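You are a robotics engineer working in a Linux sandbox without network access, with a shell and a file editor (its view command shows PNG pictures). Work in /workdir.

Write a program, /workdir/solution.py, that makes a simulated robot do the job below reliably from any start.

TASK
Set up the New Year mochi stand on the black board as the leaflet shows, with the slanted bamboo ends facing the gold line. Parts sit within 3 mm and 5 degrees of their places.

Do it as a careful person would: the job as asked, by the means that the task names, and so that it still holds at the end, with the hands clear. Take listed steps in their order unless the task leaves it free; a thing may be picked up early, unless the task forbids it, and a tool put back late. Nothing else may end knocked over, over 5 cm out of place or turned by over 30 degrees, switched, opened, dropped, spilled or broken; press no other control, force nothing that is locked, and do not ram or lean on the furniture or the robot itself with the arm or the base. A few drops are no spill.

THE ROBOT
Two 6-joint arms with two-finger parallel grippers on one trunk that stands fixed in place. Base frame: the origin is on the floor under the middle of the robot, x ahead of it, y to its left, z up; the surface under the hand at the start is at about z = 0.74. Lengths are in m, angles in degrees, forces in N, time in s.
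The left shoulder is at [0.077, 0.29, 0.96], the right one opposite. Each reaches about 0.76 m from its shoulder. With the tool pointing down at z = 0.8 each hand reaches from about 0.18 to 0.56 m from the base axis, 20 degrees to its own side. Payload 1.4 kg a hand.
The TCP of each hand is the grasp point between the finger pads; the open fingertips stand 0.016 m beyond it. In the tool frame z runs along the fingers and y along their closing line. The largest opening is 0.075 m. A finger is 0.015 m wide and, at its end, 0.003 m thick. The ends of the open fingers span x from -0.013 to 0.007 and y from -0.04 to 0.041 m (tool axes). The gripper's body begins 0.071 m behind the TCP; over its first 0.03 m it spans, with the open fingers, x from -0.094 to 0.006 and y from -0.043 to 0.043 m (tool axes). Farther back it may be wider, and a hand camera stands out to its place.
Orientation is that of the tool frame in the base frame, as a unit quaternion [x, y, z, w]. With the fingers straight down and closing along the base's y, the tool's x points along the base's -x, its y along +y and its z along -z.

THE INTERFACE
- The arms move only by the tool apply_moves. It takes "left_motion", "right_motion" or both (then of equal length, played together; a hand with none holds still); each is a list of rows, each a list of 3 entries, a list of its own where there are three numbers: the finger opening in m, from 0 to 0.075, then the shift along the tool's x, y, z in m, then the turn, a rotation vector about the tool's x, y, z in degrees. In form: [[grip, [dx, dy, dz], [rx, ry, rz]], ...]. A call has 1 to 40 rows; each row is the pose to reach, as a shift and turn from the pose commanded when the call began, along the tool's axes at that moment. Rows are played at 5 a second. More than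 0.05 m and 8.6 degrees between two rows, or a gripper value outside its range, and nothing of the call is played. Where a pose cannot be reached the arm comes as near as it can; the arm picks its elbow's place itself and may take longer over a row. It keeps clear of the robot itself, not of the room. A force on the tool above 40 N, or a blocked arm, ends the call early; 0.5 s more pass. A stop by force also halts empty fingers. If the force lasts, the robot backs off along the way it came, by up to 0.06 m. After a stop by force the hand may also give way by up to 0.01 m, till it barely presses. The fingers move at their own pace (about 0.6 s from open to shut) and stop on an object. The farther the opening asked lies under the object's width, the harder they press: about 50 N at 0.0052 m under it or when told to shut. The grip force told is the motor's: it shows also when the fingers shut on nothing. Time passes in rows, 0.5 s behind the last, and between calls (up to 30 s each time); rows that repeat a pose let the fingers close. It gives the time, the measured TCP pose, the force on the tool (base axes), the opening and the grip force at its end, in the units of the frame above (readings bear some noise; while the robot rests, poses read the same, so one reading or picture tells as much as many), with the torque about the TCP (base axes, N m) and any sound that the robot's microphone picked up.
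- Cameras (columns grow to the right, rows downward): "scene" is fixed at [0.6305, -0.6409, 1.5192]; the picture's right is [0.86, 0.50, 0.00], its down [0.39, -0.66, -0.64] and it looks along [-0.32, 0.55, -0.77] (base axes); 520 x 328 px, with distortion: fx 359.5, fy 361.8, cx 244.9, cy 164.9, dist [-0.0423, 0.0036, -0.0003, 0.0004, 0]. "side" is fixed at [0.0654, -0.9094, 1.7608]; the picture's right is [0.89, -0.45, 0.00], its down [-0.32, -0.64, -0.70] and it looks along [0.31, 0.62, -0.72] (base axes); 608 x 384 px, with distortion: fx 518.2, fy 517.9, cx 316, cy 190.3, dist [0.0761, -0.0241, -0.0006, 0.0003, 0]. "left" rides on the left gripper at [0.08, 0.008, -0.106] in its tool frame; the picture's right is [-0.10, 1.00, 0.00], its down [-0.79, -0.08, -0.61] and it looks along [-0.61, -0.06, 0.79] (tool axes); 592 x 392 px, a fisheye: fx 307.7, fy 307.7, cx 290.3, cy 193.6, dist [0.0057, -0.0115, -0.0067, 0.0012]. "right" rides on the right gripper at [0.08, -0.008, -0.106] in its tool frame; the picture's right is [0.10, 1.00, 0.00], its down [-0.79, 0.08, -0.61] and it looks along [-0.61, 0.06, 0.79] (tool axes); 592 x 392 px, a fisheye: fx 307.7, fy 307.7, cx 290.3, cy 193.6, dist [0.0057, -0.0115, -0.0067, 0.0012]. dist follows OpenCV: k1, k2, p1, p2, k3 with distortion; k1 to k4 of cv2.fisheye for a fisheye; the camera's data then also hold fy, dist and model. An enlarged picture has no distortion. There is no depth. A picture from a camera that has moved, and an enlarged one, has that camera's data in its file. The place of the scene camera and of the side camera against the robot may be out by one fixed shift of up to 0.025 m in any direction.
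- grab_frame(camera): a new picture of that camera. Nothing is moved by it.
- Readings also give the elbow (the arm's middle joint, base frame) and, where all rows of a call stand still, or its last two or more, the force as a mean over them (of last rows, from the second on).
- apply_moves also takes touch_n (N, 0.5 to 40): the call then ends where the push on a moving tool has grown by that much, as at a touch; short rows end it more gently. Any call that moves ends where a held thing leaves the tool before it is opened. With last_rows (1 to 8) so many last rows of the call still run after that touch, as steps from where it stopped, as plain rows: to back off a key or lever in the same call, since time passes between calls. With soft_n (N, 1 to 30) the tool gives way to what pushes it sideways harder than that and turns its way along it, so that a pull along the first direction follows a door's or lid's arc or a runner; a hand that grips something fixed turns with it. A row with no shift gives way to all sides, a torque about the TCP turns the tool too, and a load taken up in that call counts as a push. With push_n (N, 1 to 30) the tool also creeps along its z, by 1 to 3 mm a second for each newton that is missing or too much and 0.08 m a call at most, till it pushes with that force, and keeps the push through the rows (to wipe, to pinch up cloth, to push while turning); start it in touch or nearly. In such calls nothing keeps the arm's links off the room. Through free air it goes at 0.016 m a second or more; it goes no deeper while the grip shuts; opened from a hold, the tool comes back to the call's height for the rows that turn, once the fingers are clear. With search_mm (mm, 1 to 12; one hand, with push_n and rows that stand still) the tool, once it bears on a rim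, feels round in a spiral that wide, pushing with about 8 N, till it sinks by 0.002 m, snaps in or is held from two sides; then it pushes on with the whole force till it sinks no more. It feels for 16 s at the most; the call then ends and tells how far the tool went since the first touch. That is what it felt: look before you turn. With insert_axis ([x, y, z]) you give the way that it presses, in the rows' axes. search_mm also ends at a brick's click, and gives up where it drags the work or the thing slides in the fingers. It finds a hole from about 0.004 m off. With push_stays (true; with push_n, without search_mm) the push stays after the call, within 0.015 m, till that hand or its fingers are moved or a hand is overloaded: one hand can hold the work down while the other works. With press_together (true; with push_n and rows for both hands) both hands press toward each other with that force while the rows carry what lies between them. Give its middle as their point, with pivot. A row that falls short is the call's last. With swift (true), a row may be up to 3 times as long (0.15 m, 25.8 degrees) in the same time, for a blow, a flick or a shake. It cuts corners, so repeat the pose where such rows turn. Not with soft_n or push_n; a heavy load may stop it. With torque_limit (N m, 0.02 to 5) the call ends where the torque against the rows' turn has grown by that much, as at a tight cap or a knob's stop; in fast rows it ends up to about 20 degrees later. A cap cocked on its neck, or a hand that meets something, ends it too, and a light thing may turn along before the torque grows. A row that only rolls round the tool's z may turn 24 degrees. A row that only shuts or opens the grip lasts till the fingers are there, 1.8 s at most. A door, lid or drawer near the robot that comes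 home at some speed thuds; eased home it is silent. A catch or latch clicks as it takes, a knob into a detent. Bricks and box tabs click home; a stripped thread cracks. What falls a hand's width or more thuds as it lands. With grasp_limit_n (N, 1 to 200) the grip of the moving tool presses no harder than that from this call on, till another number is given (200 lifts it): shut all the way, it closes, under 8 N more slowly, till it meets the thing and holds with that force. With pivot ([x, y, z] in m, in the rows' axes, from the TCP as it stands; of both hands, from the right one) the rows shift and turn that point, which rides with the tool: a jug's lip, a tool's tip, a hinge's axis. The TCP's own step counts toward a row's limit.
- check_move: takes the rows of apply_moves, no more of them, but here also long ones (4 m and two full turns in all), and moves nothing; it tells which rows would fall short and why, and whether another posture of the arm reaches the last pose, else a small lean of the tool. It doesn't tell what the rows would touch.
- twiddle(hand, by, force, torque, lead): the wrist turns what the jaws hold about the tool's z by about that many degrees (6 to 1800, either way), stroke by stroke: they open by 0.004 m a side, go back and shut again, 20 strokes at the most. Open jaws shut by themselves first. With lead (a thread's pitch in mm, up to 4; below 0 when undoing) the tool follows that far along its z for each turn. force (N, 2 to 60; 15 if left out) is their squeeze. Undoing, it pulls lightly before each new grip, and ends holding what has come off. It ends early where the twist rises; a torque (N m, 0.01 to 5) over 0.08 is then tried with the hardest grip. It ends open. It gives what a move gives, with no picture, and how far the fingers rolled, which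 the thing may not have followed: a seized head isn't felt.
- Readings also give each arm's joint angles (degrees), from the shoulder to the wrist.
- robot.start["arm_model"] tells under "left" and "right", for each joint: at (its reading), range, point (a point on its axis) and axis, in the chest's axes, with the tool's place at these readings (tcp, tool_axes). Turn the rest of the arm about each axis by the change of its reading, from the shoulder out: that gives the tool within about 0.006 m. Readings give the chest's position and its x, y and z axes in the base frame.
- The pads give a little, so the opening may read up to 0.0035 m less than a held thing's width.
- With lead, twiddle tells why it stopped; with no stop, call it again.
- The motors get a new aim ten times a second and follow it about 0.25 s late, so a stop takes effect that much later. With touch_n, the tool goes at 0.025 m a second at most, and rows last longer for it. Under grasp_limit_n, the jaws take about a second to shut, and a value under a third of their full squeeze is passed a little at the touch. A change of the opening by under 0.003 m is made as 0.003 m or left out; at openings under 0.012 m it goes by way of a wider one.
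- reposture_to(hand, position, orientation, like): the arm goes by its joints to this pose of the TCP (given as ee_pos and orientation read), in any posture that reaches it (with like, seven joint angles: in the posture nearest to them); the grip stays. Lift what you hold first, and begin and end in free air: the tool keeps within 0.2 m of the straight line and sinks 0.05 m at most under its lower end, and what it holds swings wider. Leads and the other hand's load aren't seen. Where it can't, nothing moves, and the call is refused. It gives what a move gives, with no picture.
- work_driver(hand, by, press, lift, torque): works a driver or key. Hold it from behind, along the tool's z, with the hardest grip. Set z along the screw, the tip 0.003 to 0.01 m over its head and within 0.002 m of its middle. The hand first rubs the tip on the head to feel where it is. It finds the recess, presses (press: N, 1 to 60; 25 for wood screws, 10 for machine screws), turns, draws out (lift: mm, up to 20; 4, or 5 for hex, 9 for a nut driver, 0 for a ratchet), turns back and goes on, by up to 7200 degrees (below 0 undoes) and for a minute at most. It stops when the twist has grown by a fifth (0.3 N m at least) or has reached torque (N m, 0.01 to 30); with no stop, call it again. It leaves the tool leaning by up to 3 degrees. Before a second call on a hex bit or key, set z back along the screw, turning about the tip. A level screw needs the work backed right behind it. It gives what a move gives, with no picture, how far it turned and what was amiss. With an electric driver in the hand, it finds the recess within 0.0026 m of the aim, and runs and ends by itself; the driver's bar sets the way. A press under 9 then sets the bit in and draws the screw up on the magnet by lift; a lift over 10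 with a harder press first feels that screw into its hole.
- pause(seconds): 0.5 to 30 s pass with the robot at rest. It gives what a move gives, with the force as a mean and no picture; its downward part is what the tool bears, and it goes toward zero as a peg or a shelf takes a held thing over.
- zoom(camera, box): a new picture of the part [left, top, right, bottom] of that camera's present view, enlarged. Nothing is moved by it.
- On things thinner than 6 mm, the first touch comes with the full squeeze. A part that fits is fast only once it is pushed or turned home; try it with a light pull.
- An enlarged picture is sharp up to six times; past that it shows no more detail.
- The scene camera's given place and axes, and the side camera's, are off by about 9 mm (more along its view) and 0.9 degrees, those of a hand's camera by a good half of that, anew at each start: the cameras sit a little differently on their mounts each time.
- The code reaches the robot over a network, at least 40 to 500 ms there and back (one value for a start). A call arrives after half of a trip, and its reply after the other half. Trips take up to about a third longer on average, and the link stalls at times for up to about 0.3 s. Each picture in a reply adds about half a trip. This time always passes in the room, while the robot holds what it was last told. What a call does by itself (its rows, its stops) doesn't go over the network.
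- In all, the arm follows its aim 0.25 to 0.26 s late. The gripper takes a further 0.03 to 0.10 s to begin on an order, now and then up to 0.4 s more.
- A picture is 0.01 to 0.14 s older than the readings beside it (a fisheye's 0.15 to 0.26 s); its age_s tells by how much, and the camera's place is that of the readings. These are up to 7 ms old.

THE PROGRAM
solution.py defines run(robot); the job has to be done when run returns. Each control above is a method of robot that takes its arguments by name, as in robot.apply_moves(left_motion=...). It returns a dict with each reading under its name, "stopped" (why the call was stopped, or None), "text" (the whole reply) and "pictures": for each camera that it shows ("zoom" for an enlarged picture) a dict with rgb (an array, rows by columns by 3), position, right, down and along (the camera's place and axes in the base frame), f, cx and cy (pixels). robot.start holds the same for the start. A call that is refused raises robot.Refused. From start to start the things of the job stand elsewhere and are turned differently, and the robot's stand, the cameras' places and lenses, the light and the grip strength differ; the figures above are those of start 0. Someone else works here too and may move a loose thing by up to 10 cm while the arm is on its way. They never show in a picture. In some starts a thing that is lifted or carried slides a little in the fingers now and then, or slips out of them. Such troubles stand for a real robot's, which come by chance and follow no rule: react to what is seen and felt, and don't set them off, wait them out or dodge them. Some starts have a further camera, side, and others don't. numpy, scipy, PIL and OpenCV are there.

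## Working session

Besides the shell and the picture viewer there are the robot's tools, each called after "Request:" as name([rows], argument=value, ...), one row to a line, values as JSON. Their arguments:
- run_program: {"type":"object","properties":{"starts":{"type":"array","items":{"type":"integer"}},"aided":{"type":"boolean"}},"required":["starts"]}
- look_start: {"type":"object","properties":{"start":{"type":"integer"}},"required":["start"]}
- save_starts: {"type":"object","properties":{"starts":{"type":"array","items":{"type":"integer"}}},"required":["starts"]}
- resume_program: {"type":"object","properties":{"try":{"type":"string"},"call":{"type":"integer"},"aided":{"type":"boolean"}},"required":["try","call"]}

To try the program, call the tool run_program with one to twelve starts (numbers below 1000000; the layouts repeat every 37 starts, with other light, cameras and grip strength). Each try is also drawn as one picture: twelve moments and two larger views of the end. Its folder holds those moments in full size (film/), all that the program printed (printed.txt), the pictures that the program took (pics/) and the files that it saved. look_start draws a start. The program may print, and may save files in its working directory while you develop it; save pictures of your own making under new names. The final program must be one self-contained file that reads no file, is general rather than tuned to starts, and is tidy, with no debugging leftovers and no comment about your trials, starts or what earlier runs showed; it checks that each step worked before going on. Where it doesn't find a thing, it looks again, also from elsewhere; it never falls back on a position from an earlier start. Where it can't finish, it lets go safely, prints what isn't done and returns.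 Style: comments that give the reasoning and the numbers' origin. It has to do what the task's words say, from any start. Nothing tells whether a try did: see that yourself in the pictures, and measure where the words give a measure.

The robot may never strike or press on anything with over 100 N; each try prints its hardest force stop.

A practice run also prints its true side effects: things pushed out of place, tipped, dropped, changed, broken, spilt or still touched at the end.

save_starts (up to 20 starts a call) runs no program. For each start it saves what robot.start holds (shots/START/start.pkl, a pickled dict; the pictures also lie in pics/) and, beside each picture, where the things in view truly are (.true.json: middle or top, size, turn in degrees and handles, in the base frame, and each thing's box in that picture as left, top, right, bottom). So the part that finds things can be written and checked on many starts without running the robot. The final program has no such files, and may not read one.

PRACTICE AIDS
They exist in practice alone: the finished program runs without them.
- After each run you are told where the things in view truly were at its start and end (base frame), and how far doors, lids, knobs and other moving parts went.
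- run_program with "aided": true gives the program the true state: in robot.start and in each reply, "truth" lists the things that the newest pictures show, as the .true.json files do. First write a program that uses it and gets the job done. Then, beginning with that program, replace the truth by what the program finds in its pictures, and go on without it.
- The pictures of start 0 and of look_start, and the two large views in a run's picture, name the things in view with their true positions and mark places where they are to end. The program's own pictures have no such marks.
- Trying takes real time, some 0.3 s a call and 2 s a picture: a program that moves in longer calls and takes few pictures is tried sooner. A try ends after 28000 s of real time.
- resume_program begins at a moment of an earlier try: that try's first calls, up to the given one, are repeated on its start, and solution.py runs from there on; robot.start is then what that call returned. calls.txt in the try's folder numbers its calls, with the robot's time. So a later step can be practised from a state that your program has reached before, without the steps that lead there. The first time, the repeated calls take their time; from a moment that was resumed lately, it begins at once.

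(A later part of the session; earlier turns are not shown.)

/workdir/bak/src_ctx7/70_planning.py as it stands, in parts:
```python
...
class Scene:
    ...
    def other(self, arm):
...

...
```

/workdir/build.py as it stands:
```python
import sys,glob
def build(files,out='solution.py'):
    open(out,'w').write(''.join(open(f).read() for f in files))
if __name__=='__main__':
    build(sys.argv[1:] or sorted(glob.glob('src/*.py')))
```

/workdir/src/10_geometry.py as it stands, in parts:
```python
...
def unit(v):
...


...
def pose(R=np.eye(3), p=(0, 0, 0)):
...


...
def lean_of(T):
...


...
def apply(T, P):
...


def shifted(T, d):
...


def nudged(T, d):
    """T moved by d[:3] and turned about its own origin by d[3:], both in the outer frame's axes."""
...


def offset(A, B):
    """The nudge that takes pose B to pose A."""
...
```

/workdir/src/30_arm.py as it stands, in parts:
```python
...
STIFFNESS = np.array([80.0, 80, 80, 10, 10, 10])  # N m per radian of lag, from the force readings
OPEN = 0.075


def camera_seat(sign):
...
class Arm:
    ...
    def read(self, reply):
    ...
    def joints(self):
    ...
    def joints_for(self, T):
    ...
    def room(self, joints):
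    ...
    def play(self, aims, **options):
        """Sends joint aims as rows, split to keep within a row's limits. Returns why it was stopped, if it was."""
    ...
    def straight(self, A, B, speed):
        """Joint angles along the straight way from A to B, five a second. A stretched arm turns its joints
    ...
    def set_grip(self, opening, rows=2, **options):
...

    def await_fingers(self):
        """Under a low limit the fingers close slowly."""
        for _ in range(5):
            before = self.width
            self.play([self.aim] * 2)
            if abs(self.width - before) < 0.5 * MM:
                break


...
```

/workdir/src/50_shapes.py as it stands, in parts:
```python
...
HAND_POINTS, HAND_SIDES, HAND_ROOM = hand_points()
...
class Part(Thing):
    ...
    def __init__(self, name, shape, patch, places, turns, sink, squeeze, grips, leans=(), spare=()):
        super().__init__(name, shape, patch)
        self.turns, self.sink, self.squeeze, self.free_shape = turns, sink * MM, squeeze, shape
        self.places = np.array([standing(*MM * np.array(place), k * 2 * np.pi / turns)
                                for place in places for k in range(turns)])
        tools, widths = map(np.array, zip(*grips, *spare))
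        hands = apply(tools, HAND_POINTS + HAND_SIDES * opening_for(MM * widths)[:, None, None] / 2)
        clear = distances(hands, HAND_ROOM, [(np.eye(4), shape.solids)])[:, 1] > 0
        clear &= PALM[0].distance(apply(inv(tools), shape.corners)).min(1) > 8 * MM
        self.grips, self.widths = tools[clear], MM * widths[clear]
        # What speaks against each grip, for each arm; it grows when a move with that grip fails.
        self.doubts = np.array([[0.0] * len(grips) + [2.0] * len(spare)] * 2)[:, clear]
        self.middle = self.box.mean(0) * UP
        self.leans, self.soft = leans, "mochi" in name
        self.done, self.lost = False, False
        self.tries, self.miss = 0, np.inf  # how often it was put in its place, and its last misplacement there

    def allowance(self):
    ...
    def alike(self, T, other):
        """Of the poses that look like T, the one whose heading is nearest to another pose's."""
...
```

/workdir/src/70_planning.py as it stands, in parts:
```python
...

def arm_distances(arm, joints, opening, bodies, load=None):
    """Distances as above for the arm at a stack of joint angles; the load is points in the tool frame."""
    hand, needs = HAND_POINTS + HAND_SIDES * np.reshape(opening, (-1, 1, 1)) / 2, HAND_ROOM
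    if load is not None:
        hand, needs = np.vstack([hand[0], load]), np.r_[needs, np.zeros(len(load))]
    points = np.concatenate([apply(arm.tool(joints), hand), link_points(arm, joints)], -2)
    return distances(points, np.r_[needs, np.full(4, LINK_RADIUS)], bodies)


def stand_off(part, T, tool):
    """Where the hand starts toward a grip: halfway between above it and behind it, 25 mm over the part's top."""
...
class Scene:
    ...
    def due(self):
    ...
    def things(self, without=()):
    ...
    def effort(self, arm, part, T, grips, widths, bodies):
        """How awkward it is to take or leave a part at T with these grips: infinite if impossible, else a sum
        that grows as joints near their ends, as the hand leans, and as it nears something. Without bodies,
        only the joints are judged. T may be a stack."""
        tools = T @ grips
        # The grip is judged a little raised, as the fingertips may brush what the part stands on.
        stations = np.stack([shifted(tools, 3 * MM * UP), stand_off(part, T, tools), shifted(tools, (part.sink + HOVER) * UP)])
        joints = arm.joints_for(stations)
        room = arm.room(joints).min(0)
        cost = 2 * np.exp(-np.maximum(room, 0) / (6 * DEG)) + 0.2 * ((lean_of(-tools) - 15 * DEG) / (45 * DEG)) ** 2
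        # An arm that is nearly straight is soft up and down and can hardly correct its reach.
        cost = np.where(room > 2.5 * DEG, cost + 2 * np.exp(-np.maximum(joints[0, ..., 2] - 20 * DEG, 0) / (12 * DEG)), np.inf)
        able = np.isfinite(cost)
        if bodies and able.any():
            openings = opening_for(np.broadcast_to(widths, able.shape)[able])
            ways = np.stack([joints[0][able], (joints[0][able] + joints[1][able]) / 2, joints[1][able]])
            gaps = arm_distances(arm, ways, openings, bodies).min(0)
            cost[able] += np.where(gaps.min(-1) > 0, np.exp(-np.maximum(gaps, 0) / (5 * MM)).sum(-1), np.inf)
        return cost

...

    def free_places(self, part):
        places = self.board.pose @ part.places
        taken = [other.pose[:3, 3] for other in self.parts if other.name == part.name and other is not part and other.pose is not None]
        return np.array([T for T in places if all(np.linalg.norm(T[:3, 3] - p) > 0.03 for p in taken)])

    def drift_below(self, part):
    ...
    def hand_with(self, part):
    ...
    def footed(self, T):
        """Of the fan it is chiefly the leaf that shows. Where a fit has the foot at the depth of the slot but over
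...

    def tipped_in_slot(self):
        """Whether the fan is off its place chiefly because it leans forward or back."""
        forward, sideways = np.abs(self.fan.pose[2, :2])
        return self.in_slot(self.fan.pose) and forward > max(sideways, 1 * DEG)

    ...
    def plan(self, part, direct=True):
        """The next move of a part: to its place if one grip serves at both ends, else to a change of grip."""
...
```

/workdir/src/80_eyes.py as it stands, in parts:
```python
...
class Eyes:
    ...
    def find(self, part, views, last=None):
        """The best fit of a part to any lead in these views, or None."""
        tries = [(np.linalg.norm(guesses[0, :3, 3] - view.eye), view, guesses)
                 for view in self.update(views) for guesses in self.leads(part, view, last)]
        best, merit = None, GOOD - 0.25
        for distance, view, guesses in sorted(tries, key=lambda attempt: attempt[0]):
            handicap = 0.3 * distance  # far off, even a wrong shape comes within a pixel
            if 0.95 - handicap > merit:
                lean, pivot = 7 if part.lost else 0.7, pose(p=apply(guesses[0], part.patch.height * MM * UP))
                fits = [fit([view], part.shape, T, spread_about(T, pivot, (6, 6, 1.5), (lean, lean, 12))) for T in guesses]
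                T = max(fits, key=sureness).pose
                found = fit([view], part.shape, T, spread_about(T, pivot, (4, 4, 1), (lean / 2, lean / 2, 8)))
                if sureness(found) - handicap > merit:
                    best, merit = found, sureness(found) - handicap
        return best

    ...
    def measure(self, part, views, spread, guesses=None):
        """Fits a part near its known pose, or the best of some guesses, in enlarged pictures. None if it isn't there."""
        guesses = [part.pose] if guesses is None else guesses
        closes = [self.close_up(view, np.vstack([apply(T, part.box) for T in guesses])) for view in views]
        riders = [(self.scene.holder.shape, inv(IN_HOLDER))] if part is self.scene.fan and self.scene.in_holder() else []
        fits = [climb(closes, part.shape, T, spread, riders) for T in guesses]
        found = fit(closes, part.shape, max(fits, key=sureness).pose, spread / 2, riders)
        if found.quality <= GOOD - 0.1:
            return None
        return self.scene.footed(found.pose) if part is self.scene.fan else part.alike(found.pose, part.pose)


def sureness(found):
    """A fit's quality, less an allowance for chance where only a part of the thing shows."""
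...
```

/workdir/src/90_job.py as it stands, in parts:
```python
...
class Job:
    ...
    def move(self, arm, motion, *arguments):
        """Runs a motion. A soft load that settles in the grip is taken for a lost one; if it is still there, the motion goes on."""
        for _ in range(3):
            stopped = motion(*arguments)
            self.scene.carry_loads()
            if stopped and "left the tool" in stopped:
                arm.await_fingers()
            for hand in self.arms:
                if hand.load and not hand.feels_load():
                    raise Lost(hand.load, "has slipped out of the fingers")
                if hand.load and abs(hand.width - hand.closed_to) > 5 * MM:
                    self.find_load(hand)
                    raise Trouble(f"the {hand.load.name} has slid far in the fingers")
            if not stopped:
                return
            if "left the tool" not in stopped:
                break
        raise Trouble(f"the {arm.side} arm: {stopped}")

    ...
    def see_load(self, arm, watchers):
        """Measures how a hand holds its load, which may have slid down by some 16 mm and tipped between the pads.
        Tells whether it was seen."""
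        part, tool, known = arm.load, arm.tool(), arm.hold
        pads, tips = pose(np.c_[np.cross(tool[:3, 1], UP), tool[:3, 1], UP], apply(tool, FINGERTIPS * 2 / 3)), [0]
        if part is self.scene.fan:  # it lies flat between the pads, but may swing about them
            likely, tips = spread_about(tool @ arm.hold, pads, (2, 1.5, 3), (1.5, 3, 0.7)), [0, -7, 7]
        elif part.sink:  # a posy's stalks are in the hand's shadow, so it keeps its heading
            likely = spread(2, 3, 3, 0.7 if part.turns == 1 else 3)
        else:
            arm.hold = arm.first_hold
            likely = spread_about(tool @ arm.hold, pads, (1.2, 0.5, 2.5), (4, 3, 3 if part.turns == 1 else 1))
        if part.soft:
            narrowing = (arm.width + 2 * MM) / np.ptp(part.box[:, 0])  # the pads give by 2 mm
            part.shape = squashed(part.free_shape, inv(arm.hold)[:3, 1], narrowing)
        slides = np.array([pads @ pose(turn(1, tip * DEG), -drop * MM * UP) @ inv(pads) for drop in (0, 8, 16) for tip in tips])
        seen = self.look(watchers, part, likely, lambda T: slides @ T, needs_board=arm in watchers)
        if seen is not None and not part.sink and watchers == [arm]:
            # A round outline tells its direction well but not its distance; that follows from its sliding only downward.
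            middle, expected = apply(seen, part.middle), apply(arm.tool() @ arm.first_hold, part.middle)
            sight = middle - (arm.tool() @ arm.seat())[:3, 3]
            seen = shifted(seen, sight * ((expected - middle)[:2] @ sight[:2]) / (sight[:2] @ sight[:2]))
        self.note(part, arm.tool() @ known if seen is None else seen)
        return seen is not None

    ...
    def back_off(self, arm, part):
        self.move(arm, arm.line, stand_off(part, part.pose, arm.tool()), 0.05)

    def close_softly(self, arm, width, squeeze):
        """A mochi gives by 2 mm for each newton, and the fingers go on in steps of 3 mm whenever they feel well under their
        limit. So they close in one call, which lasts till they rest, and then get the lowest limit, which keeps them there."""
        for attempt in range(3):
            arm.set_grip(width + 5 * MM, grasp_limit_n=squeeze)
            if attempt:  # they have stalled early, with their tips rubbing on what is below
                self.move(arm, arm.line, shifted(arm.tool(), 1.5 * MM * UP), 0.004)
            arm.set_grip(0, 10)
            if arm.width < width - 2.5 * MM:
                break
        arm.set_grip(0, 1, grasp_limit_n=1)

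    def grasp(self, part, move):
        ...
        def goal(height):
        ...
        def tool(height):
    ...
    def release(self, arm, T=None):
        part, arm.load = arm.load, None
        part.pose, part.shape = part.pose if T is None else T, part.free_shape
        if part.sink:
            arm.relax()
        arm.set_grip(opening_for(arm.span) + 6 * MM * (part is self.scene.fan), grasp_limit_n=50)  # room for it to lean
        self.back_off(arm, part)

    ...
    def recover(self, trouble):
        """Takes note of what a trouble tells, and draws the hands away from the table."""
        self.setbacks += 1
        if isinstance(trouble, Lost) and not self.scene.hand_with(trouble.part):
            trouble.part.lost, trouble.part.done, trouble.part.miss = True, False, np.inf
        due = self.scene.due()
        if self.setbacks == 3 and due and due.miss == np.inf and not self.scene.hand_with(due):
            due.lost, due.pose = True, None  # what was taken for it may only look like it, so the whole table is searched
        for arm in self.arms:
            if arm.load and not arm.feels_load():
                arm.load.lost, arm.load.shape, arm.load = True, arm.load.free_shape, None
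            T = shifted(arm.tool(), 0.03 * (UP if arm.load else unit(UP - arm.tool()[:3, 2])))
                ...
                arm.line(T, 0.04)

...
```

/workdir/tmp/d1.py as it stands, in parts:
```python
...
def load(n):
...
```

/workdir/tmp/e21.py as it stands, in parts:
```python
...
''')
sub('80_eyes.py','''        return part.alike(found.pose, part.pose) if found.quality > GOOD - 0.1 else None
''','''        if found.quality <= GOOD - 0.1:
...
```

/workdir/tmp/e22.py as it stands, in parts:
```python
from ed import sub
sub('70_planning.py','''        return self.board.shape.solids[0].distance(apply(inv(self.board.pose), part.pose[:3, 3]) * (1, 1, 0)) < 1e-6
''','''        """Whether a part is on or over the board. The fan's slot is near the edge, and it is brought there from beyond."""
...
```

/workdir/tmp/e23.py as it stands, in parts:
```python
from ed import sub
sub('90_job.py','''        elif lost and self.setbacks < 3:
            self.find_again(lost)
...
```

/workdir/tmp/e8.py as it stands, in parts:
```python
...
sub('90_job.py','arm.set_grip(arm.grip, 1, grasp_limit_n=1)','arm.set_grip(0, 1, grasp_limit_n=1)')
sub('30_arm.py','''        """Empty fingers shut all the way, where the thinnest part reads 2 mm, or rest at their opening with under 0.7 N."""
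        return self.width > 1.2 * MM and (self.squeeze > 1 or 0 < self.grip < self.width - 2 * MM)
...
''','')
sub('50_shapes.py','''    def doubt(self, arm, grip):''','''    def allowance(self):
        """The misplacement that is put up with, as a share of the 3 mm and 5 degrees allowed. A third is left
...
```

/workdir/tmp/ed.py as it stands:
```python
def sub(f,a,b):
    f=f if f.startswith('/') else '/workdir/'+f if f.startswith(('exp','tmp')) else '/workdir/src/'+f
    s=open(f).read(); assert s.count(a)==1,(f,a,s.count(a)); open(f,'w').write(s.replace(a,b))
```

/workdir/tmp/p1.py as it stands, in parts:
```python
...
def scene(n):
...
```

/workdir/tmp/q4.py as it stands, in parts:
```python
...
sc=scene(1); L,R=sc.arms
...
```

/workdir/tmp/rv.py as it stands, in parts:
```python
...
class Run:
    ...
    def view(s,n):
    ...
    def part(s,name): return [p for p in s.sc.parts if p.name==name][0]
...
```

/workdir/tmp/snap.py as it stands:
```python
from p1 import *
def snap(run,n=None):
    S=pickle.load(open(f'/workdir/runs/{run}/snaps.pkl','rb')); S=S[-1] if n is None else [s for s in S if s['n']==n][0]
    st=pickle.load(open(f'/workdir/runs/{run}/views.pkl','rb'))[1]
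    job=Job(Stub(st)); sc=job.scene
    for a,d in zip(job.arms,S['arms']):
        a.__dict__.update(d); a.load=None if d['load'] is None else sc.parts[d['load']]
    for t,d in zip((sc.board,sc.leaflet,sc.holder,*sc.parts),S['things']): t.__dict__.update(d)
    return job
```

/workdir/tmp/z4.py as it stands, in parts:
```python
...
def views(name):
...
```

```bash
cd /workdir && export PYTHONPATH=$PYTHONPATH:/workdir/tmp; cat > tmp/i5.py <<'E'
from snap import *
np.set_printoptions(precision=2,suppress=True,linewidth=200)
S=pickle.load(open('runs/038_start166/snaps.pkl','rb')); print([s['n'] for s in S])
job=snap('038_start166',360); sc=job.scene; p=sc.fan; a=job.arms[1]
T=a.tool(); print(T, (a.joints()-a.errors[OFFSET])/DEG, a.room(a.joints())/DEG)
U=stand_off(p,p.pose,T); print(U[:3,3]); P=a.straight(T,U,.05); print((P-a.errors[OFFSET])/DEG, a.room(P)/DEG)
print(inv(p.pose)@T)
E
python3 tmp/i5.py; cat exp/hook.py | head -150
```

```text
[20, 45, 71, 108, 128, 149, 170, 192, 214, 235, 253, 271, 290, 310, 329, 340, 360, 361, 374, 405, 451, 480, 511, 511, 511, 512, 512, 512, 512, 512, 512, 529, 533, 538, 546, 549, 555, 555, 555]
[[-0.04 -1.   -0.03  0.59]
 [-0.33 -0.01  0.94 -0.01]
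 [-0.94  0.05 -0.33  0.87]
 [ 0.    0.    0.    1.  ]] [ 14.3   68.67  43.37  39.77  22.25 -50.01] 20.24501717758586
[ 0.6  -0.06  0.94]
[[ 14.23  68.61  43.23  40.1   22.21 -50.16]
 [ 14.15  68.56  43.07  40.48  22.16 -50.33]
 [ 14.06  68.49  42.88  40.91  22.11 -50.53]
 [ 13.96  68.43  42.67  41.38  22.06 -50.74]
 [ 13.86  68.37  42.43  41.9   22.   -50.97]
 [ 13.74  68.3   42.16  42.46  21.94 -51.22]
 [ 13.62  68.24  41.86  43.07  21.87 -51.49]
 [ 13.49  68.19  41.53  43.72  21.81 -51.77]
 [ 13.36  68.14  41.16  44.41  21.74 -52.07]
 [ 13.22  68.1   40.76  45.13  21.66 -52.38]
 [ 13.07  68.07  40.32  45.9   21.59 -52.7 ]
 [ 12.92  68.05  39.85  46.71  21.51 -53.04]
 [ 12.77  68.05  39.33  47.55  21.43 -53.39]
 [ 12.61  68.06  38.78  48.43  21.35 -53.75]
 [ 12.45  68.09  38.17  49.34  21.27 -54.12]
 [ 12.29  68.13  37.53  50.29  21.19 -54.49]
 [ 12.13  68.21  36.83  51.27  21.11 -54.87]
 [ 11.96  68.3   36.08  52.28  21.03 -55.26]
 [ 11.8   68.42  35.27  53.33  20.96 -55.65]
 [ 11.63  68.58  34.41  54.41  20.88 -56.05]
 [ 11.46  68.76  33.48  55.52  20.8  -56.44]
 [ 11.3   68.99  32.49  56.66  20.72 -56.84]
 [ 11.14  69.25  31.41  57.84  20.65 -57.24]
 [ 10.98  69.56  30.24  59.06  20.58 -57.63]
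 [ 10.82  69.93  28.97  60.32  20.51 -58.02]
 [ 10.66  70.37  27.57  61.64  20.44 -58.4 ]
 [ 10.51  70.9   26.01  63.03  20.38 -58.78]
 [ 10.37  71.56  24.2   64.53  20.31 -59.15]
 [ 10.22  72.42  21.98  66.22  20.25 -59.51]
 [ 10.09  73.79  18.74  68.4   20.2  -59.85]
 [  9.96  75.5  -56.24 141.98  20.14 -60.18]
 [  9.83  75.31 -56.24 142.46  20.09 -60.5 ]
 [  9.72  75.14 -56.24 142.92  20.05 -60.8 ]
 [  9.61  74.97 -56.24 143.35  20.   -61.08]
 [  9.51  74.82 -56.24 143.74  19.96 -61.34]
 [  9.42  74.68 -56.24 144.11  19.93 -61.58]
 [  9.33  74.56 -56.24 144.43  19.9  -61.79]
 [  9.26  74.45 -56.24 144.71  19.87 -61.98]] [ 20.21  20.16  20.11  20.06  20.    19.94  19.87  19.81  19.74  19.66  19.59  19.51  19.33  18.78  18.17  17.53  16.83  16.08  15.27  14.41  13.48  12.49  11.41  10.24   8.97   7.57   6.01   4.2
   1.98  -1.26 -76.24 -76.24 -76.24 -76.24 -76.24 -76.24 -76.24 -76.24]
[[-0.05 -1.   -0.01  0.  ]
 [-0.33  0.01  0.94 -0.02]
 [-0.94  0.05 -0.33  0.12]
 [ 0.    0.    0.    1.  ]]


import pickle, time, traceback
_L={'f':None,'r':None,'views':[], 'job':None}
def _log(*a):
    _L['f'].write(' '.join(str(x) for x in a)+'\n'); _L['f'].flush()
def _v6(d): return '[%s | %s]'%(' '.join('%.1f'%(x/MM) for x in d[:3]),' '.join('%.1f'%(x/DEG) for x in d[3:]))
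class _Logged:
    def __init__(s,robot): s.r=robot; s.start=robot.start; s.Refused=robot.Refused; s.n=0; s.t=0; s.truth=None; s.f=open('calls_text.txt','w')
    def __getattr__(s,name):
        def call(**kw):
            s.n+=1; r=getattr(s.r,name)(**kw); s.t=r.get('time_s',s.t); s.last=r
            if r.get('pictures') and name=='grab_frame': s.truth=r.get('truth')
            s.f.write(f'--- {s.n} {name} '+' '.join(f'{k}={len(v)} rows, last {np.round(np.r_[v[-1][0],v[-1][1],v[-1][2]],4).tolist()}' if k.endswith('motion') else f'{k}={v}' for k,v in kw.items())+'\n'+r['text']+'\n'); s.f.flush()
            if r.get('stopped'): _log('   !! stopped',s.n,r['stopped'])
            for l in r['text'].split('\n'):
                if 'sound' in l.lower() or 'hear' in l.lower() or 'short by' in l: _log('   !!',s.n,l[:200])
            return r
        return call
_TN={'pedestal':('wooden pedestal',0),'dish':('offering dish',0),'large mochi':('large round mochi',0),'small mochi':('small round mochi',0),'orange':('little orange',90),'fan':('paper fan',90),'posy':('bamboo posy',90)}
def _truth(part,T):
    """estimate minus truth, both relative to the board"""
    tr=_L['r'].truth; sc=_L['job'].scene
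    if not tr or part.name not in _TN: return ''
    for t in tr:
        if t['name']=='lacquer board': _L['B']=standing(t['centre'][0]-.006,t['centre'][1],.762,(t['yaw']+90)*DEG)
    c=[t for t in tr if t['name']==_TN[part.name][0]]
    if not c or 'B' not in _L: return ''
    E=_L['B']@inv(sc.board.pose)@T; mid=apply(E,np.array([0,0,part.box[:,2].max()/2]))
    t=min(c,key=lambda t:np.linalg.norm(np.array(t['centre'])-mid))
    return 'est-truth %.1f %.1f z%.1f yaw %.1f lean %.1f/%s'%(*((mid-t['centre'])[:2]/MM),(E[2,3]-t['foot_top_z'][0])/MM,wrap(yaw_of(E)-(t['yaw']+_TN[part.name][1])*DEG,2*np.pi/part.turns)/DEG if part.turns<5 else 0,lean_of(E)/DEG,t.get('tilt'))
def _wrap(cls,name,before=None,after=None):
    if not hasattr(cls,name): return
    old=getattr(cls,name)
    def new(self,*a,**k):
        if before: before(self,*a,**k)
        r=old(self,*a,**k)
        if after: after(r,self,*a,**k)
        return r
    setattr(cls,name,new)
def _at(): return '@%d t%.0f'%(_L['r'].n,_L['r'].t)
_fit0=fit
def fit(views,shape,T,spread,*a):
    f=_fit0(views,shape,T,spread,*a); _L['fit']=f; _L['guess']=T; return f
def _keep(view):
    sc=_L['job'].scene
    _L['views'].append(dict(n=_L['r'].n,side=view.arm.side,pic={k:v for k,v in list(_L['r'].last['pictures'].values())[0].items()},q=view.q,lag=view.lag,opening=view.opening,camera=view.camera,tool=view.tool(),errors=view.arm.errors.copy(),drift=view.arm.drift,
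        poses=[t.pose for t in (sc.board,sc.leaflet,sc.holder,*sc.parts)],other=(view.arm.other.q,view.arm.other.aim,view.arm.other.width,view.arm.other.errors.copy()),truth=_L['r'].truth,hold=view.arm.hold if view.arm.load else None))
_wrap(Eyes,'whole',after=lambda r,s,*a,**k:_keep(r)); _wrap(Eyes,'close_up',after=lambda r,s,*a,**k:_keep(r))
_wrap(Eyes,'calibrate',after=lambda r,s,v:_log('calibrated',r,[len(x) for x in s.calibration.records.values()],len(s.calibration.tips),_at()))
_wrap(Eyes,'find',after=lambda r,s,p,v,*a,**k:_log('  find',p.name,len(v),'none' if r is None else 'q%.2f n%d (%.3f %.3f %.0f) %s'%(r.quality,r.count,*r.pose[:2,3],yaw_of(r.pose)/DEG,_truth(p,r.pose))))
_wrap(Eyes,'see_board',after=lambda r,s,v:_log('  board',r,'q%.2f n%d'%(_L['fit'].quality,_L['fit'].count),'seen',_v6(offset(_L['fit'].pose,_L['guess'])),'drift',_v6(offset(v.arm.drift@s.scene.board.pose,s.scene.board.pose))))
_wrap(Eyes,'measure',after=lambda r,s,p,*a,**k:_log('  measure',p.name,_at(),'q%.2f n%d'%(_L['fit'].quality,_L['fit'].count),'NONE' if r is None else _v6(offset(r,p.pose))+' '+_truth(p,r)))
def _plan(m,s,p,*a,**k):
    d=lambda T:'%d/%d'%(lean_of(-T)/DEG,m.arm.room(m.arm.joints_for(T))/DEG)
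    _log('PLAN',p.name,_at(),m.arm.side,'cost %.1f'%m.cost,d(p.pose@m.grip),'held' if s.hand_with(p) else '','>',d(m.goal@m.grip),'goal',np.round((inv(s.board.pose)@m.goal)[:3,3]/MM).tolist(),'handover' if m.taker else '')
_wrap(Scene,'plan',after=_plan)
_wrap(Arm,'approach',after=lambda r,s,T,*a,**k:_log('  approach',_at(),_v6(offset(s.tool(),T))))
_wrap(Arm,'nudge',after=lambda r,s,g,p,t:_log('  nudge',_v6(offset(s.tool()@pose(p=p),g@pose(p=p)))))
_wrap(Arm,'set_grip',after=lambda r,s,o,*a,**k:_log('  grip',_at(),'%.1f -> %.1f mm %.1f N'%(o/MM,s.width/MM,s.squeeze)))
_wrap(Scene,'misplacement',after=lambda r,s,p,*a:_log('  MISPLACED',p.name,'%.2f'%r))
_wrap(Arm,'feels_load',after=lambda r,s:r or _log('  feels',r,'%.1f mm %.1f N'%(s.width/MM,s.squeeze)))
_wrap(Job,'watch',after=lambda r,s,a,p:_log('  watch',_at(),a.side,'face %.2f'%abs(unit(apply(p.pose,p.middle)-(a.tool()@a.seat())[:3,3])@p.pose[:3,0])))
_wrap(Job,'release',before=lambda s,a,T=None:T is not None and _log('  SEATED',_v6(offset(a.tool()@a.hold,T))))
_wrap(Job,'steady_fan',before=lambda s:_log('NOTE steady'))
_L['moves']=[]
def _f0(s,path,*a,**k): _L['m']=dict(n=_L['r'].n,side=s.side,q0=s.q.copy(),at0=s.joints(),aim0=s.aim.copy(),way0=s.way.copy(),path=np.array(path),errors=s.errors.copy(),by=traceback.extract_stack(limit=3)[0].name,load=s.load and s.load.name)
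def _f1(r,s,path,*a,**k): _L['moves'].append(dict(_L['m'],q1=s.q.copy(),at1=s.joints(),aim1=s.aim.copy(),way1=s.way.copy(),stopped=r))
_wrap(Arm,'follow',_f0,_f1)
_wrap(Job,'__init__',after=lambda r,s,robot:_L.update(job=s))
_T0=Trouble.__init__
def _T(self,*a): _log('TROUBLE',_at(),*a); _T0(self,*a)
Trouble.__init__=_T
_run0=run
def run(robot):
    _L['f']=open('log.txt','w'); _L['r']=_Logged(robot)
    try: _run0(_L['r'])
    except Exception: _log(traceback.format_exc()); print('EXC',traceback.format_exc().split('\n')[-2][-70:])
    _log('END',_at(),'cpu %.0f'%time.process_time())
    pickle.dump((_L['views'],{k:v for k,v in robot.start.items() if k!='pictures'}),open('views.pkl','wb')); pickle.dump(_L['moves'],open('moves.pkl','wb'))
def _snap():
    j=_L['job']; sc=j.scene
    S=dict(n=_L['r'].n,arms=[{k:(sc.parts.index(v) if k=='load' and v is not None else v) for k,v in a.__dict__.items() if k not in('robot','kin','other')} for a in j.arms],
           things=[{k:v for k,v in t.__dict__.items() if k in('pose','lost','done','tries','doubts')} for t in (sc.board,sc.leaflet,sc.holder,*sc.parts)])
    _L.setdefault('snaps',[]).append(pickle.loads(pickle.dumps(S))); pickle.dump(_L['snaps'],open('snaps.pkl','wb'))
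_wrap(Scene,'plan',before=lambda *a,**k:_snap()); _wrap(Job,'watch',before=lambda *a,**k:_snap())
_T1=Trouble.__init__
def _T2(self,*a): _snap(); _T1(self,*a)
Trouble.__init__=_T2
def _foot(s):
    sc=_L['job'].scene; return _v6(min((offset(s.tool()@s.hold,T) for T in sc.board.pose@s.load.places),key=lambda d:np.linalg.norm(d*(1,1,1,.1,.1,.1))))
_wrap(Arm,'stir',after=lambda r,s,T:_log('  stir',_at(),_foot(s)))
_wrap(Arm,'press',before=lambda s,T,d:d==0 and _log('  over',_foot(s)),after=lambda r,s,T,d:_log('  press',_at(),_foot(s)))
_wrap(Arm,'read',after=lambda r,s,reply:setattr(s,'squeeze',reply[s.side+'_grasp_force']))
_wrap(Job,'inspect',before=lambda s:_log('INSPECT',_at()))
def _peek(r,s,o,*a,**k):
    sc=_L['job'].scene
    if sc.fan.pose is not None and sc.due() is sc.fan and sc.on_board(sc.fan) and o>0:
        t=[t for t in _L['r'].grab_frame(camera=s.other.side).get('truth') or [] if t['name']=='paper fan']
        _log('  PEEK fan tilt',t and (t[0]['tilt'],t[0]['centre']))
_wrap(Arm,'await_fingers',after=lambda r,s:_log('  await',_at(),'%.1f mm %.1f N'%(s.width/MM,s.squeeze)))
```

```bash
cd /workdir && export PYTHONPATH=$PYTHONPATH:/workdir/tmp; cat > tmp/i6.py <<'E'
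from rv import *
import re,glob
np.set_printoptions(precision=1,suppress=True)
rows=[]
for d in sorted(glob.glob('runs/03[378]_start*')):
    log=open(d+'/log.txt').read(); R=Run(d[5:])
    for m in re.finditer(r'measure (\w+ mochi|orange) @(\d+) t\d+ q(\S+) n\d+ \[.*\] est-truth (\S+) (\S+) z(\S+) .*\n  MISPLACED',log):
        n=int(m.group(2)); e=np.array([float(m.group(i)) for i in (4,5,6)])
        if n not in R.by: continue
        v=R.view(n); p=R.part(m.group(1)); s=apply(p.pose,p.middle)-v.eye
        c=e-s*e[2]/s[2]
        rows.append((m.group(1),d[5:],n,e,c))
for name in ('large mochi','small mochi','orange'):
    r=[x for x in rows if x[0]==name]; E=np.array([x[3] for x in r]); C=np.array([x[4] for x in r])
    print(name,len(r),'raw mean',E.mean(0),'rms',np.sqrt((E[:,:2]**2).sum(1).mean()).round(2),'z sd',E[:,2].std().round(2),'corrected',C.mean(0),np.sqrt((C[:,:2]**2).sum(1).mean()).round(2))
    print('  raw',np.sort(np.linalg.norm(E[:,:2],axis=1))); print('  cor',np.sort(np.linalg.norm(C[:,:2],axis=1)))
E
python3 tmp/i6.py
```

```text
large mochi 42 raw mean [0.2 0.4 0.3] rms 1.16 z sd 0.6 corrected [0.5 0.9 0. ] 2.08
  raw [0.1 0.3 0.3 0.4 0.4 0.4 0.4 0.4 0.5 0.5 0.5 0.6 0.6 0.6 0.7 0.7 0.7 0.7 0.8 0.9 0.9 0.9 0.9 1.  1.  1.1 1.1 1.2 1.2 1.2 1.2 1.4 1.5 1.5 1.6 1.6 1.7 1.7 1.7 2.1 2.5 2.5]
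  cor [0.1 0.3 0.4 0.4 0.4 0.5 0.5 0.5 0.5 0.5 0.6 0.6 0.6 0.7 0.7 0.7 0.7 0.8 0.8 0.8 0.8 0.8 0.8 0.9 1.  1.  1.  1.  1.1 1.1 1.1 1.2 1.2 1.3 1.3 2.  3.3 3.3 3.6 4.3 6.6 7.5]
small mochi 47 raw mean [ 0.6 -0.3  0.3] rms 2.15 z sd 1.51 corrected [0.9 1.2 0. ] 3.06
  raw [0.1 0.2 0.3 0.4 0.4 0.4 0.5 0.5 0.5 0.6 0.6 0.6 0.6 0.6 0.6 0.6 0.7 0.7 0.7 0.8 0.8 0.8 0.9 0.9 1.  1.  1.1 1.1 1.1 1.1 1.2 1.2 1.4 1.4 1.4 1.5 1.8 2.  2.1 2.8 3.2 4.8 4.9 4.9 5.  5.2 6.1]
  cor [ 0.1  0.1  0.2  0.2  0.4  0.4  0.5  0.5  0.7  0.7  0.7  0.7  0.7  0.7  0.7  0.7  0.8  0.8  0.9  0.9  0.9  0.9  1.   1.   1.   1.1  1.2  1.2  1.3  1.4  1.4  1.4  1.5  1.5  1.5  1.6  1.7  1.8  2.5
  3.4  4.5  5.4  6.1  6.1  7.2  8.  12. ]
orange 38 raw mean [ 0.6  0.6 -0.4] rms 1.21 z sd 0.64 corrected [ 0.6  1.3 -0. ] 3.49
  raw [0.1 0.2 0.3 0.3 0.4 0.4 0.4 0.4 0.5 0.5 0.5 0.5 0.5 0.7 0.8 0.8 0.8 0.9 1.  1.  1.1 1.1 1.1 1.2 1.2 1.2 1.3 1.3 1.4 1.4 1.5 1.6 1.8 1.8 2.1 2.2 2.3 2.6]
  cor [ 0.2  0.3  0.4  0.4  0.5  0.5  0.5  0.5  0.6  0.7  0.7  0.8  0.8  0.9  1.   1.   1.   1.2  1.2  1.2  1.3  1.3  1.3  1.3  1.3  1.5  1.5  1.8  1.8  2.   2.3  2.9  3.4  4.1  4.6  6.   8.9 15.8]
```

```bash
cd /workdir && export PYTHONPATH=$PYTHONPATH:/workdir/tmp; sed -i "s/        if n not in R.by: continue/        if n not in R.by or 'SEATED' not in ''.join(log[:m.start()].split('\\\\n')[-5:]): continue/" tmp/i6.py; sed -i "s/rows.append((m.group(1),d\[5:\],n,e,c))/rows.append((m.group(1),d[5:],n,e,c)); np.linalg.norm(c[:2])>2 and print(rows[-1],unit(s).round(2))/" tmp/i6.py; python3 tmp/i6.py
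```

```text
('orange', '033_start19', 139, array([ 1.6,  1.6, -0. ]), array([1.6, 1.6, 0. ])) [ 0.3  0.4 -0.9]
('small mochi', '037_start153', 136, array([-1.4, -0.5, -0.7]), array([-2.2, -1.1,  0. ])) [ 0.6  0.5 -0.6]
('large mochi', '038_start155', 131, array([-1.4, -2.1,  1.4]), array([ 0.1, -2. ,  0. ])) [ 0.7  0.  -0.7]
('small mochi', '038_start160', 145, array([0.9, 2.7, 0.3]), array([1.4, 3.1, 0. ])) [ 0.7  0.6 -0.5]
large mochi 36 raw mean [0.1 0.2 0.2] rms 1.09 z sd 0.55 corrected [ 0.3  0.3 -0. ] 0.88
  raw [0.1 0.3 0.3 0.4 0.4 0.4 0.4 0.4 0.5 0.5 0.5 0.6 0.6 0.6 0.7 0.7 0.7 0.7 0.8 0.9 0.9 0.9 1.  1.  1.1 1.2 1.2 1.4 1.5 1.5 1.6 1.7 1.7 1.7 2.1 2.5]
  cor [0.1 0.3 0.4 0.4 0.4 0.5 0.5 0.5 0.5 0.5 0.6 0.6 0.6 0.7 0.7 0.7 0.7 0.8 0.8 0.8 0.8 0.8 0.8 0.9 1.  1.  1.  1.  1.1 1.1 1.1 1.2 1.2 1.3 1.3 2. ]
small mochi 40 raw mean [ 0.6 -0.5  0.1] rms 2.27 z sd 1.57 corrected [0.5 0.4 0. ] 1.19
  raw [0.1 0.2 0.3 0.4 0.4 0.4 0.5 0.5 0.5 0.6 0.6 0.6 0.6 0.6 0.6 0.6 0.7 0.7 0.8 0.8 0.9 0.9 1.1 1.1 1.1 1.2 1.2 1.4 1.4 1.4 1.5 2.1 2.8 3.2 4.8 4.9 4.9 5.  5.2 6.1]
  cor [0.1 0.1 0.2 0.2 0.4 0.4 0.5 0.5 0.7 0.7 0.7 0.7 0.7 0.7 0.7 0.7 0.8 0.8 0.9 0.9 0.9 0.9 1.  1.  1.  1.1 1.2 1.2 1.3 1.4 1.4 1.4 1.5 1.5 1.5 1.6 1.7 1.8 2.5 3.4]
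orange 31 raw mean [ 0.5  0.5 -0.7] rms 1.09 z sd 0.35 corrected [-0.1  0.4 -0. ] 1.14
  raw [0.1 0.2 0.3 0.3 0.4 0.4 0.4 0.4 0.5 0.5 0.5 0.5 0.5 0.7 0.8 0.8 0.8 0.9 1.  1.1 1.1 1.2 1.2 1.3 1.3 1.5 1.6 1.8 1.8 2.2 2.3]
  cor [0.2 0.3 0.4 0.4 0.5 0.5 0.5 0.5 0.6 0.7 0.7 0.8 0.8 0.9 1.  1.  1.  1.2 1.2 1.2 1.3 1.3 1.3 1.3 1.3 1.5 1.5 1.8 1.8 2.  2.3]
```

```bash
cd /workdir && export PYTHONPATH=$PYTHONPATH:/workdir/tmp; mkdir -p bak/src_ctx14 && cp src/*.py bak/src_ctx14/ && python3 - <<'E'
from ed import sub
# soft grip with a capped opening
sub('90_job.py','''        """A mochi gives by 2 mm for each newton, and the fingers go on in steps of 3 mm whenever they feel well under their
        limit. So they close in one call, which lasts till they rest, and then get the lowest limit, which keeps them there."""
''','''        """A mochi gives by 2 mm for each newton. Told to shut, the fingers may run 6 mm past their limit and dent it,
        so they are sent only as far as makes 3.5 N. Then they get the lowest limit, which keeps them where they are."""
''')
sub('90_job.py','''            arm.set_grip(0, 10)
            if arm.width < width - 2.5 * MM:
                break
        arm.set_grip(0, 1, grasp_limit_n=1)
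''','''            arm.set_grip(width - 7 * MM, 10)
            if arm.width < width - 2.5 * MM:
                break
        arm.follow_load(grasp_limit_n=1)
''')
sub('90_job.py','''            if stopped and "left the tool" in stopped:
                arm.await_fingers()
''','''            if stopped and "left the tool" in stopped or arm.load and 0 < arm.grip > arm.width - SOFT_STEP / 2:
                arm.follow_load()
''')
sub('30_arm.py','''    def await_fingers(self):
        """Under a low limit the fingers close slowly."""
        for _ in range(5):
            before = self.width
            self.play([self.aim] * 2)
''','''    def follow_load(self, **options):
        """Lets the fingers close till they rest on their load, or on each other. On a soft one they are sent
        only a step ahead at a time; no mochi is narrower than 20 mm."""
        for _ in range(15):
            before = self.width
            self.set_grip(before - SOFT_STEP if self.grip and before > 0.02 else 0, **options)
''')
sub('30_arm.py','''OPEN = 0.075
''','''OPEN = 0.075
SOFT_STEP = 5 * MM  # more than the fingers' least step of 3 mm and their play
''')
# a shorter way back where the whole one is out of reach
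sub('90_job.py','''        self.move(arm, arm.line, stand_off(part, part.pose, arm.tool()), 0.05)
''','''        """Draws the open hand off a part, as far as the arm's reach allows."""
        tools = nudged(arm.tool(), np.linspace(1, 0.3, 8)[:, None] * offset(stand_off(part, part.pose, arm.tool()), arm.tool()))
        self.move(arm, arm.line, tools[np.argmax(arm.room(arm.joints_for(tools)) > 0)], 0.05)
''')
# less room where no grip has the whole
sub('70_planning.py','''def arm_distances(arm, joints, opening, bodies, load=None):
    """Distances as above for the arm at a stack of joint angles; the load is points in the tool frame."""
    hand, needs = HAND_POINTS + HAND_SIDES * np.reshape(opening, (-1, 1, 1)) / 2, HAND_ROOM
''','''def arm_distances(arm, joints, opening, bodies, load=None, care=1):
    """Distances as above for the arm at a stack of joint angles; the load is points in the tool frame."""
    hand, needs = HAND_POINTS + HAND_SIDES * np.reshape(opening, (-1, 1, 1)) / 2, care * HAND_ROOM
''')
sub('70_planning.py','gaps = arm_distances(arm, ways, openings, bodies).min(0)','gaps = arm_distances(arm, ways, openings, bodies, care=part.care).min(0)')
sub('50_shapes.py','''        self.done, self.lost = False, False
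''','''        self.done, self.lost = False, False
        self.care = 1  # the share of its usual room that the hand keeps when it takes or leaves this part
''')
sub('90_job.py','''        if self.setbacks == 3 and due''','''        if isinstance(trouble, NoGrip) and due:
            due.care = 0.3  # that is a degree of error in the hand's direction, twice what the calibration leaves
        if self.setbacks == 3 and due''')
# twins
sub('70_planning.py','''    def free_places(self, part):
        places = self.board.pose @ part.places
        taken = [other.pose[:3, 3] for other in self.parts if other.name == part.name and other is not part and other.pose is not None]
        return np.array([T for T in places if all(np.linalg.norm(T[:3, 3] - p) > 0.03 for p in taken)])
''','''    def vacant(self, part, T):
        """Whether the part's twin, if it has one, is elsewhere than at T."""
        return all(np.linalg.norm((other.pose - T)[:3, 3]) > 0.03 for other in self.things([part]) if other.name == part.name)

    def free_places(self, part):
        return np.array([T for T in self.board.pose @ part.places if self.vacant(part, T)])
''')
sub('80_eyes.py','if sureness(found) - handicap > merit:','if sureness(found) - handicap > merit and self.scene.vacant(part, found.pose):')
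# the height of a mochi on the stack
sub('70_planning.py','''    def tipped_in_slot(self):''','''    def bedded(self, part, T, eye):
        """A mochi that has been gripped stays narrower, and so seems farther off. On the stack its height is known:
        this pose is moved to it along the line of sight, unless that is so flat that the height tells nothing."""
        miss, sight = (self.board.pose @ part.places[0] - T)[:3, 3], unit(apply(T, part.middle) - eye)
        if abs(miss[2]) > 6 * MM or np.linalg.norm(miss) > 0.02:
            return T
        return shifted(T, sight * miss[2] * sight[2] / (sight[2] ** 2 + 0.03))

    def tipped_in_slot(self):''')
sub('80_eyes.py','''        return self.scene.footed(found.pose) if part is self.scene.fan else part.alike(found.pose, part.pose)
''','''        if part is self.scene.fan:
            return self.scene.footed(found.pose)
        T = part.alike(found.pose, part.pose)
        return self.scene.bedded(part, T, views[0].eye) if part.soft and len(views) == 1 and not self.scene.hand_with(part) else T
''')
E
sed -i "s/'await_fingers'/'follow_load'/; s/_wrap(Arm,'follow_load',after=lambda r,s:/_wrap(Arm,'follow_load',after=lambda r,s,**k:/" exp/hook.py; grep -n "await_fingers" -r src exp/hook.py tmp/sim.py; python3 build.py src/*.py exp/hook.py; cat tmp/sim.py | head -80; python3 - <<'E'
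from snap import *
job=snap('038_start166',511); sc=job.scene; p=sc.due(); p.care=.3
m=sc.plan(p); print(m.cost,m.arm.side,lean_of(-p.pose@m.grip)/DEG,m.goal[:3,3])
E
```

```text
tmp/sim.py:29:        a.await_fingers=a.relax=lambda:None; job.closing=False; a.follow=follow; a.set_grip=set_grip; a.astray=False; a.q=a.aim=a.joints_for(lookout(a,*PARK))
# the whole job with perfect arms and eyes: tests plans and ways
from q4 import *
def dry(n,jit=0,seed=0,prep=None):
    job=Job(Stub(load_start(n))); sc=job.scene; fill(sc,layout(n)); out=[]; rng=np.random.default_rng(seed)
    if sc.leaflet.pose is None: sc.leaflet.pose=standing(sc.board.pose[0,3]+.25,sc.board.pose[1,3]+(.07 if n in(16,18) else -.03),.74)
    if sc.holder.pose is None: job.note(sc.fan,sc.fan.pose)
    if jit:
        for p in rng.choice(sc.parts,jit,replace=False):
            if p is sc.fan: continue
            for _ in range(50):
                a=rng.uniform(0,7); T=shifted(p.pose,rng.uniform(.03,.1)*np.array([np.cos(a),np.sin(a),0]))@standing(0,0,0,rng.uniform(-.5,.5))
                if distances(apply(T,p.points),0,sc.bodies([p]))[1:].min()>.015 and .3<T[0,3]<.69: p.pose=T; break
    if prep: out.append(prep(job,rng))
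    lim={('fore','fore'):150,('fore','wrist'):135,('fore','roll'):125,('wrist','wrist'):118,('roll','wrist'):112,('fing','fore'):58,('fore','palm'):65,('fing','upper'):135,('palm','upper'):135,('cam','upper'):110,('fing','wrist'):52,('palm','wrist'):45,('cam','fore'):50,('cam','wrist'):30}
    tt=[0]
    def mk(a):
        a.errors=np.zeros(30)
        def follow(path,rest=0):
            if a.room(np.asarray(path)).min() < -3 * DEG: raise Trouble('reach')
            o=a.other; tt[0]+=.2*(len(path)+rest)+.5
            if not near(o.tool(),lookout(o,*PARK),30,30):
                for q in np.asarray(path)[::-3]:
                    P=pairs(*((q,o.q,a.grip,o.grip) if a is job.arms[0] else (o.q,q,o.grip,a.grip)))
                    bad=[(k,round(P[k]/MM)) for k in lim if P[k]<lim[k]*MM]
                    if bad: out.append('GUARD%s'%bad); break
            a.q=a.aim=np.array(path[-1]); a.width=a.grip if a.load is None else a.width
        def set_grip(o,rows=2,**k):
            a.grip=o; a.width=max(o,getattr(job,'w',0)) if (o==0 or job.closing) else o; a.squeeze=3 if a.width>o else 0
        a.await_fingers=a.relax=lambda:None; job.closing=False; a.follow=follow; a.set_grip=set_grip; a.astray=False; a.q=a.aim=a.joints_for(lookout(a,*PARK))
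    for a in job.arms: mk(a)
    job.survey=lambda:None
    job.eyes.whole=job.eyes.see_board=lambda *a:None; job.eyes.measure=lambda p,*a:p.pose
    r0=job.recover
    def recover(t): out.append('TROUBLE %s'%t); r0(t)
    job.recover=recover
    def look(arms,part,*a,**k):
        sc.things(); return part.pose
    job.look=look
    g0=job.grasp
    def grasp(part,move): job.w=move.width-(5 if 'mochi' in part.name else 1)*MM; job.closing=True; g0(part,move); job.closing=False
    job.grasp=grasp; job.seated=lambda *a:True
    p0=sc.plan
    def plan(p,*a,**k):
        m=p0(p,*a,**k); out.append('%s%s%s %.1f'%(p.name[:3],'H' if m.taker else '*' if m.goal[2,3]<.7405 else '',m.arm.side[0],m.cost)); return m
    sc.plan=plan
    w0=sc.way
    def way(a,g):
        r=w0(a,g)
        if r is not None and r[1]<TRAVEL_SPEED: out.append('tight')
        return r
    sc.way=way
    wa=job.watch
    def watch(a,p): wa(a,p); out.append('face %.2f'%abs(unit(apply(p.pose,p.middle)-(a.tool()@a.seat())[:3,3])@p.pose[:3,0]))
    job.watch=watch
    t0=time.time()
    try: out+=job.work()
    except Trouble as e: out.append('TROUBLE %s'%e)
    print(n,seed,'%.0fs/%.0fs'%(time.time()-t0,tt[0]),' | '.join(out),'OK' if all(p.done for p in sc.parts) else 'NOT DONE',flush=True)
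    return job
if __name__=='__main__':
    for a in sys.argv[1:]: dry(*map(int,a.split(':')))
2.629075873621032 right 49.93556794493839 [ 0.454 -0.291  0.74 ]
```

```bash
cd /workdir && export PYTHONPATH=$PYTHONPATH:/workdir/tmp; python3 - <<'E'
from ed import sub
sub('90_job.py','''            if stopped and "left the tool" in stopped or arm.load and 0 < arm.grip > arm.width - SOFT_STEP / 2:
                arm.follow_load()
''','''            loosened = "left the tool" in (stopped or "")
            if arm.load and (loosened or 0 < arm.grip > arm.width - SOFT_STEP / 2):
                arm.follow_load()
''')
sub('90_job.py','''            if "left the tool" not in stopped:
                break
''','''            if not loosened:
                break
''')
sub('90_job.py','''        part.pose, part.shape = part.pose if T is None else T, part.free_shape
''','''        part.pose, part.shape, part.care = part.pose if T is None else T, part.free_shape, 1
''')
E
sed -i 's/a.await_fingers=a.relax=lambda:None/a.relax=lambda:None/; s/a.grip=o; a.width=max(o,getattr(job,.w.,0)) if (o==0 or job.closing) else o/a.grip=o; a.width=max(o,getattr(job,"w",0)) if (o==0 or job.closing) else o/' tmp/sim.py; sed -i "s/if k in('pose','lost','done','tries','doubts')/if k in('pose','lost','done','tries','doubts','care','miss')/" exp/hook.py; python3 build.py src/*.py exp/hook.py; timeout 500 python3 tmp/sim.py 18 | cut -c1-400
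```

```text
18 0 6s/253s pedl 0.2 | disl 0.2 | larr 0.8 | smal 0.6 | oral 0.7 | fanr 0.6 | face 0.90 | posl 0.6 | pos*r 1.9 | posr 0.5 OK
```

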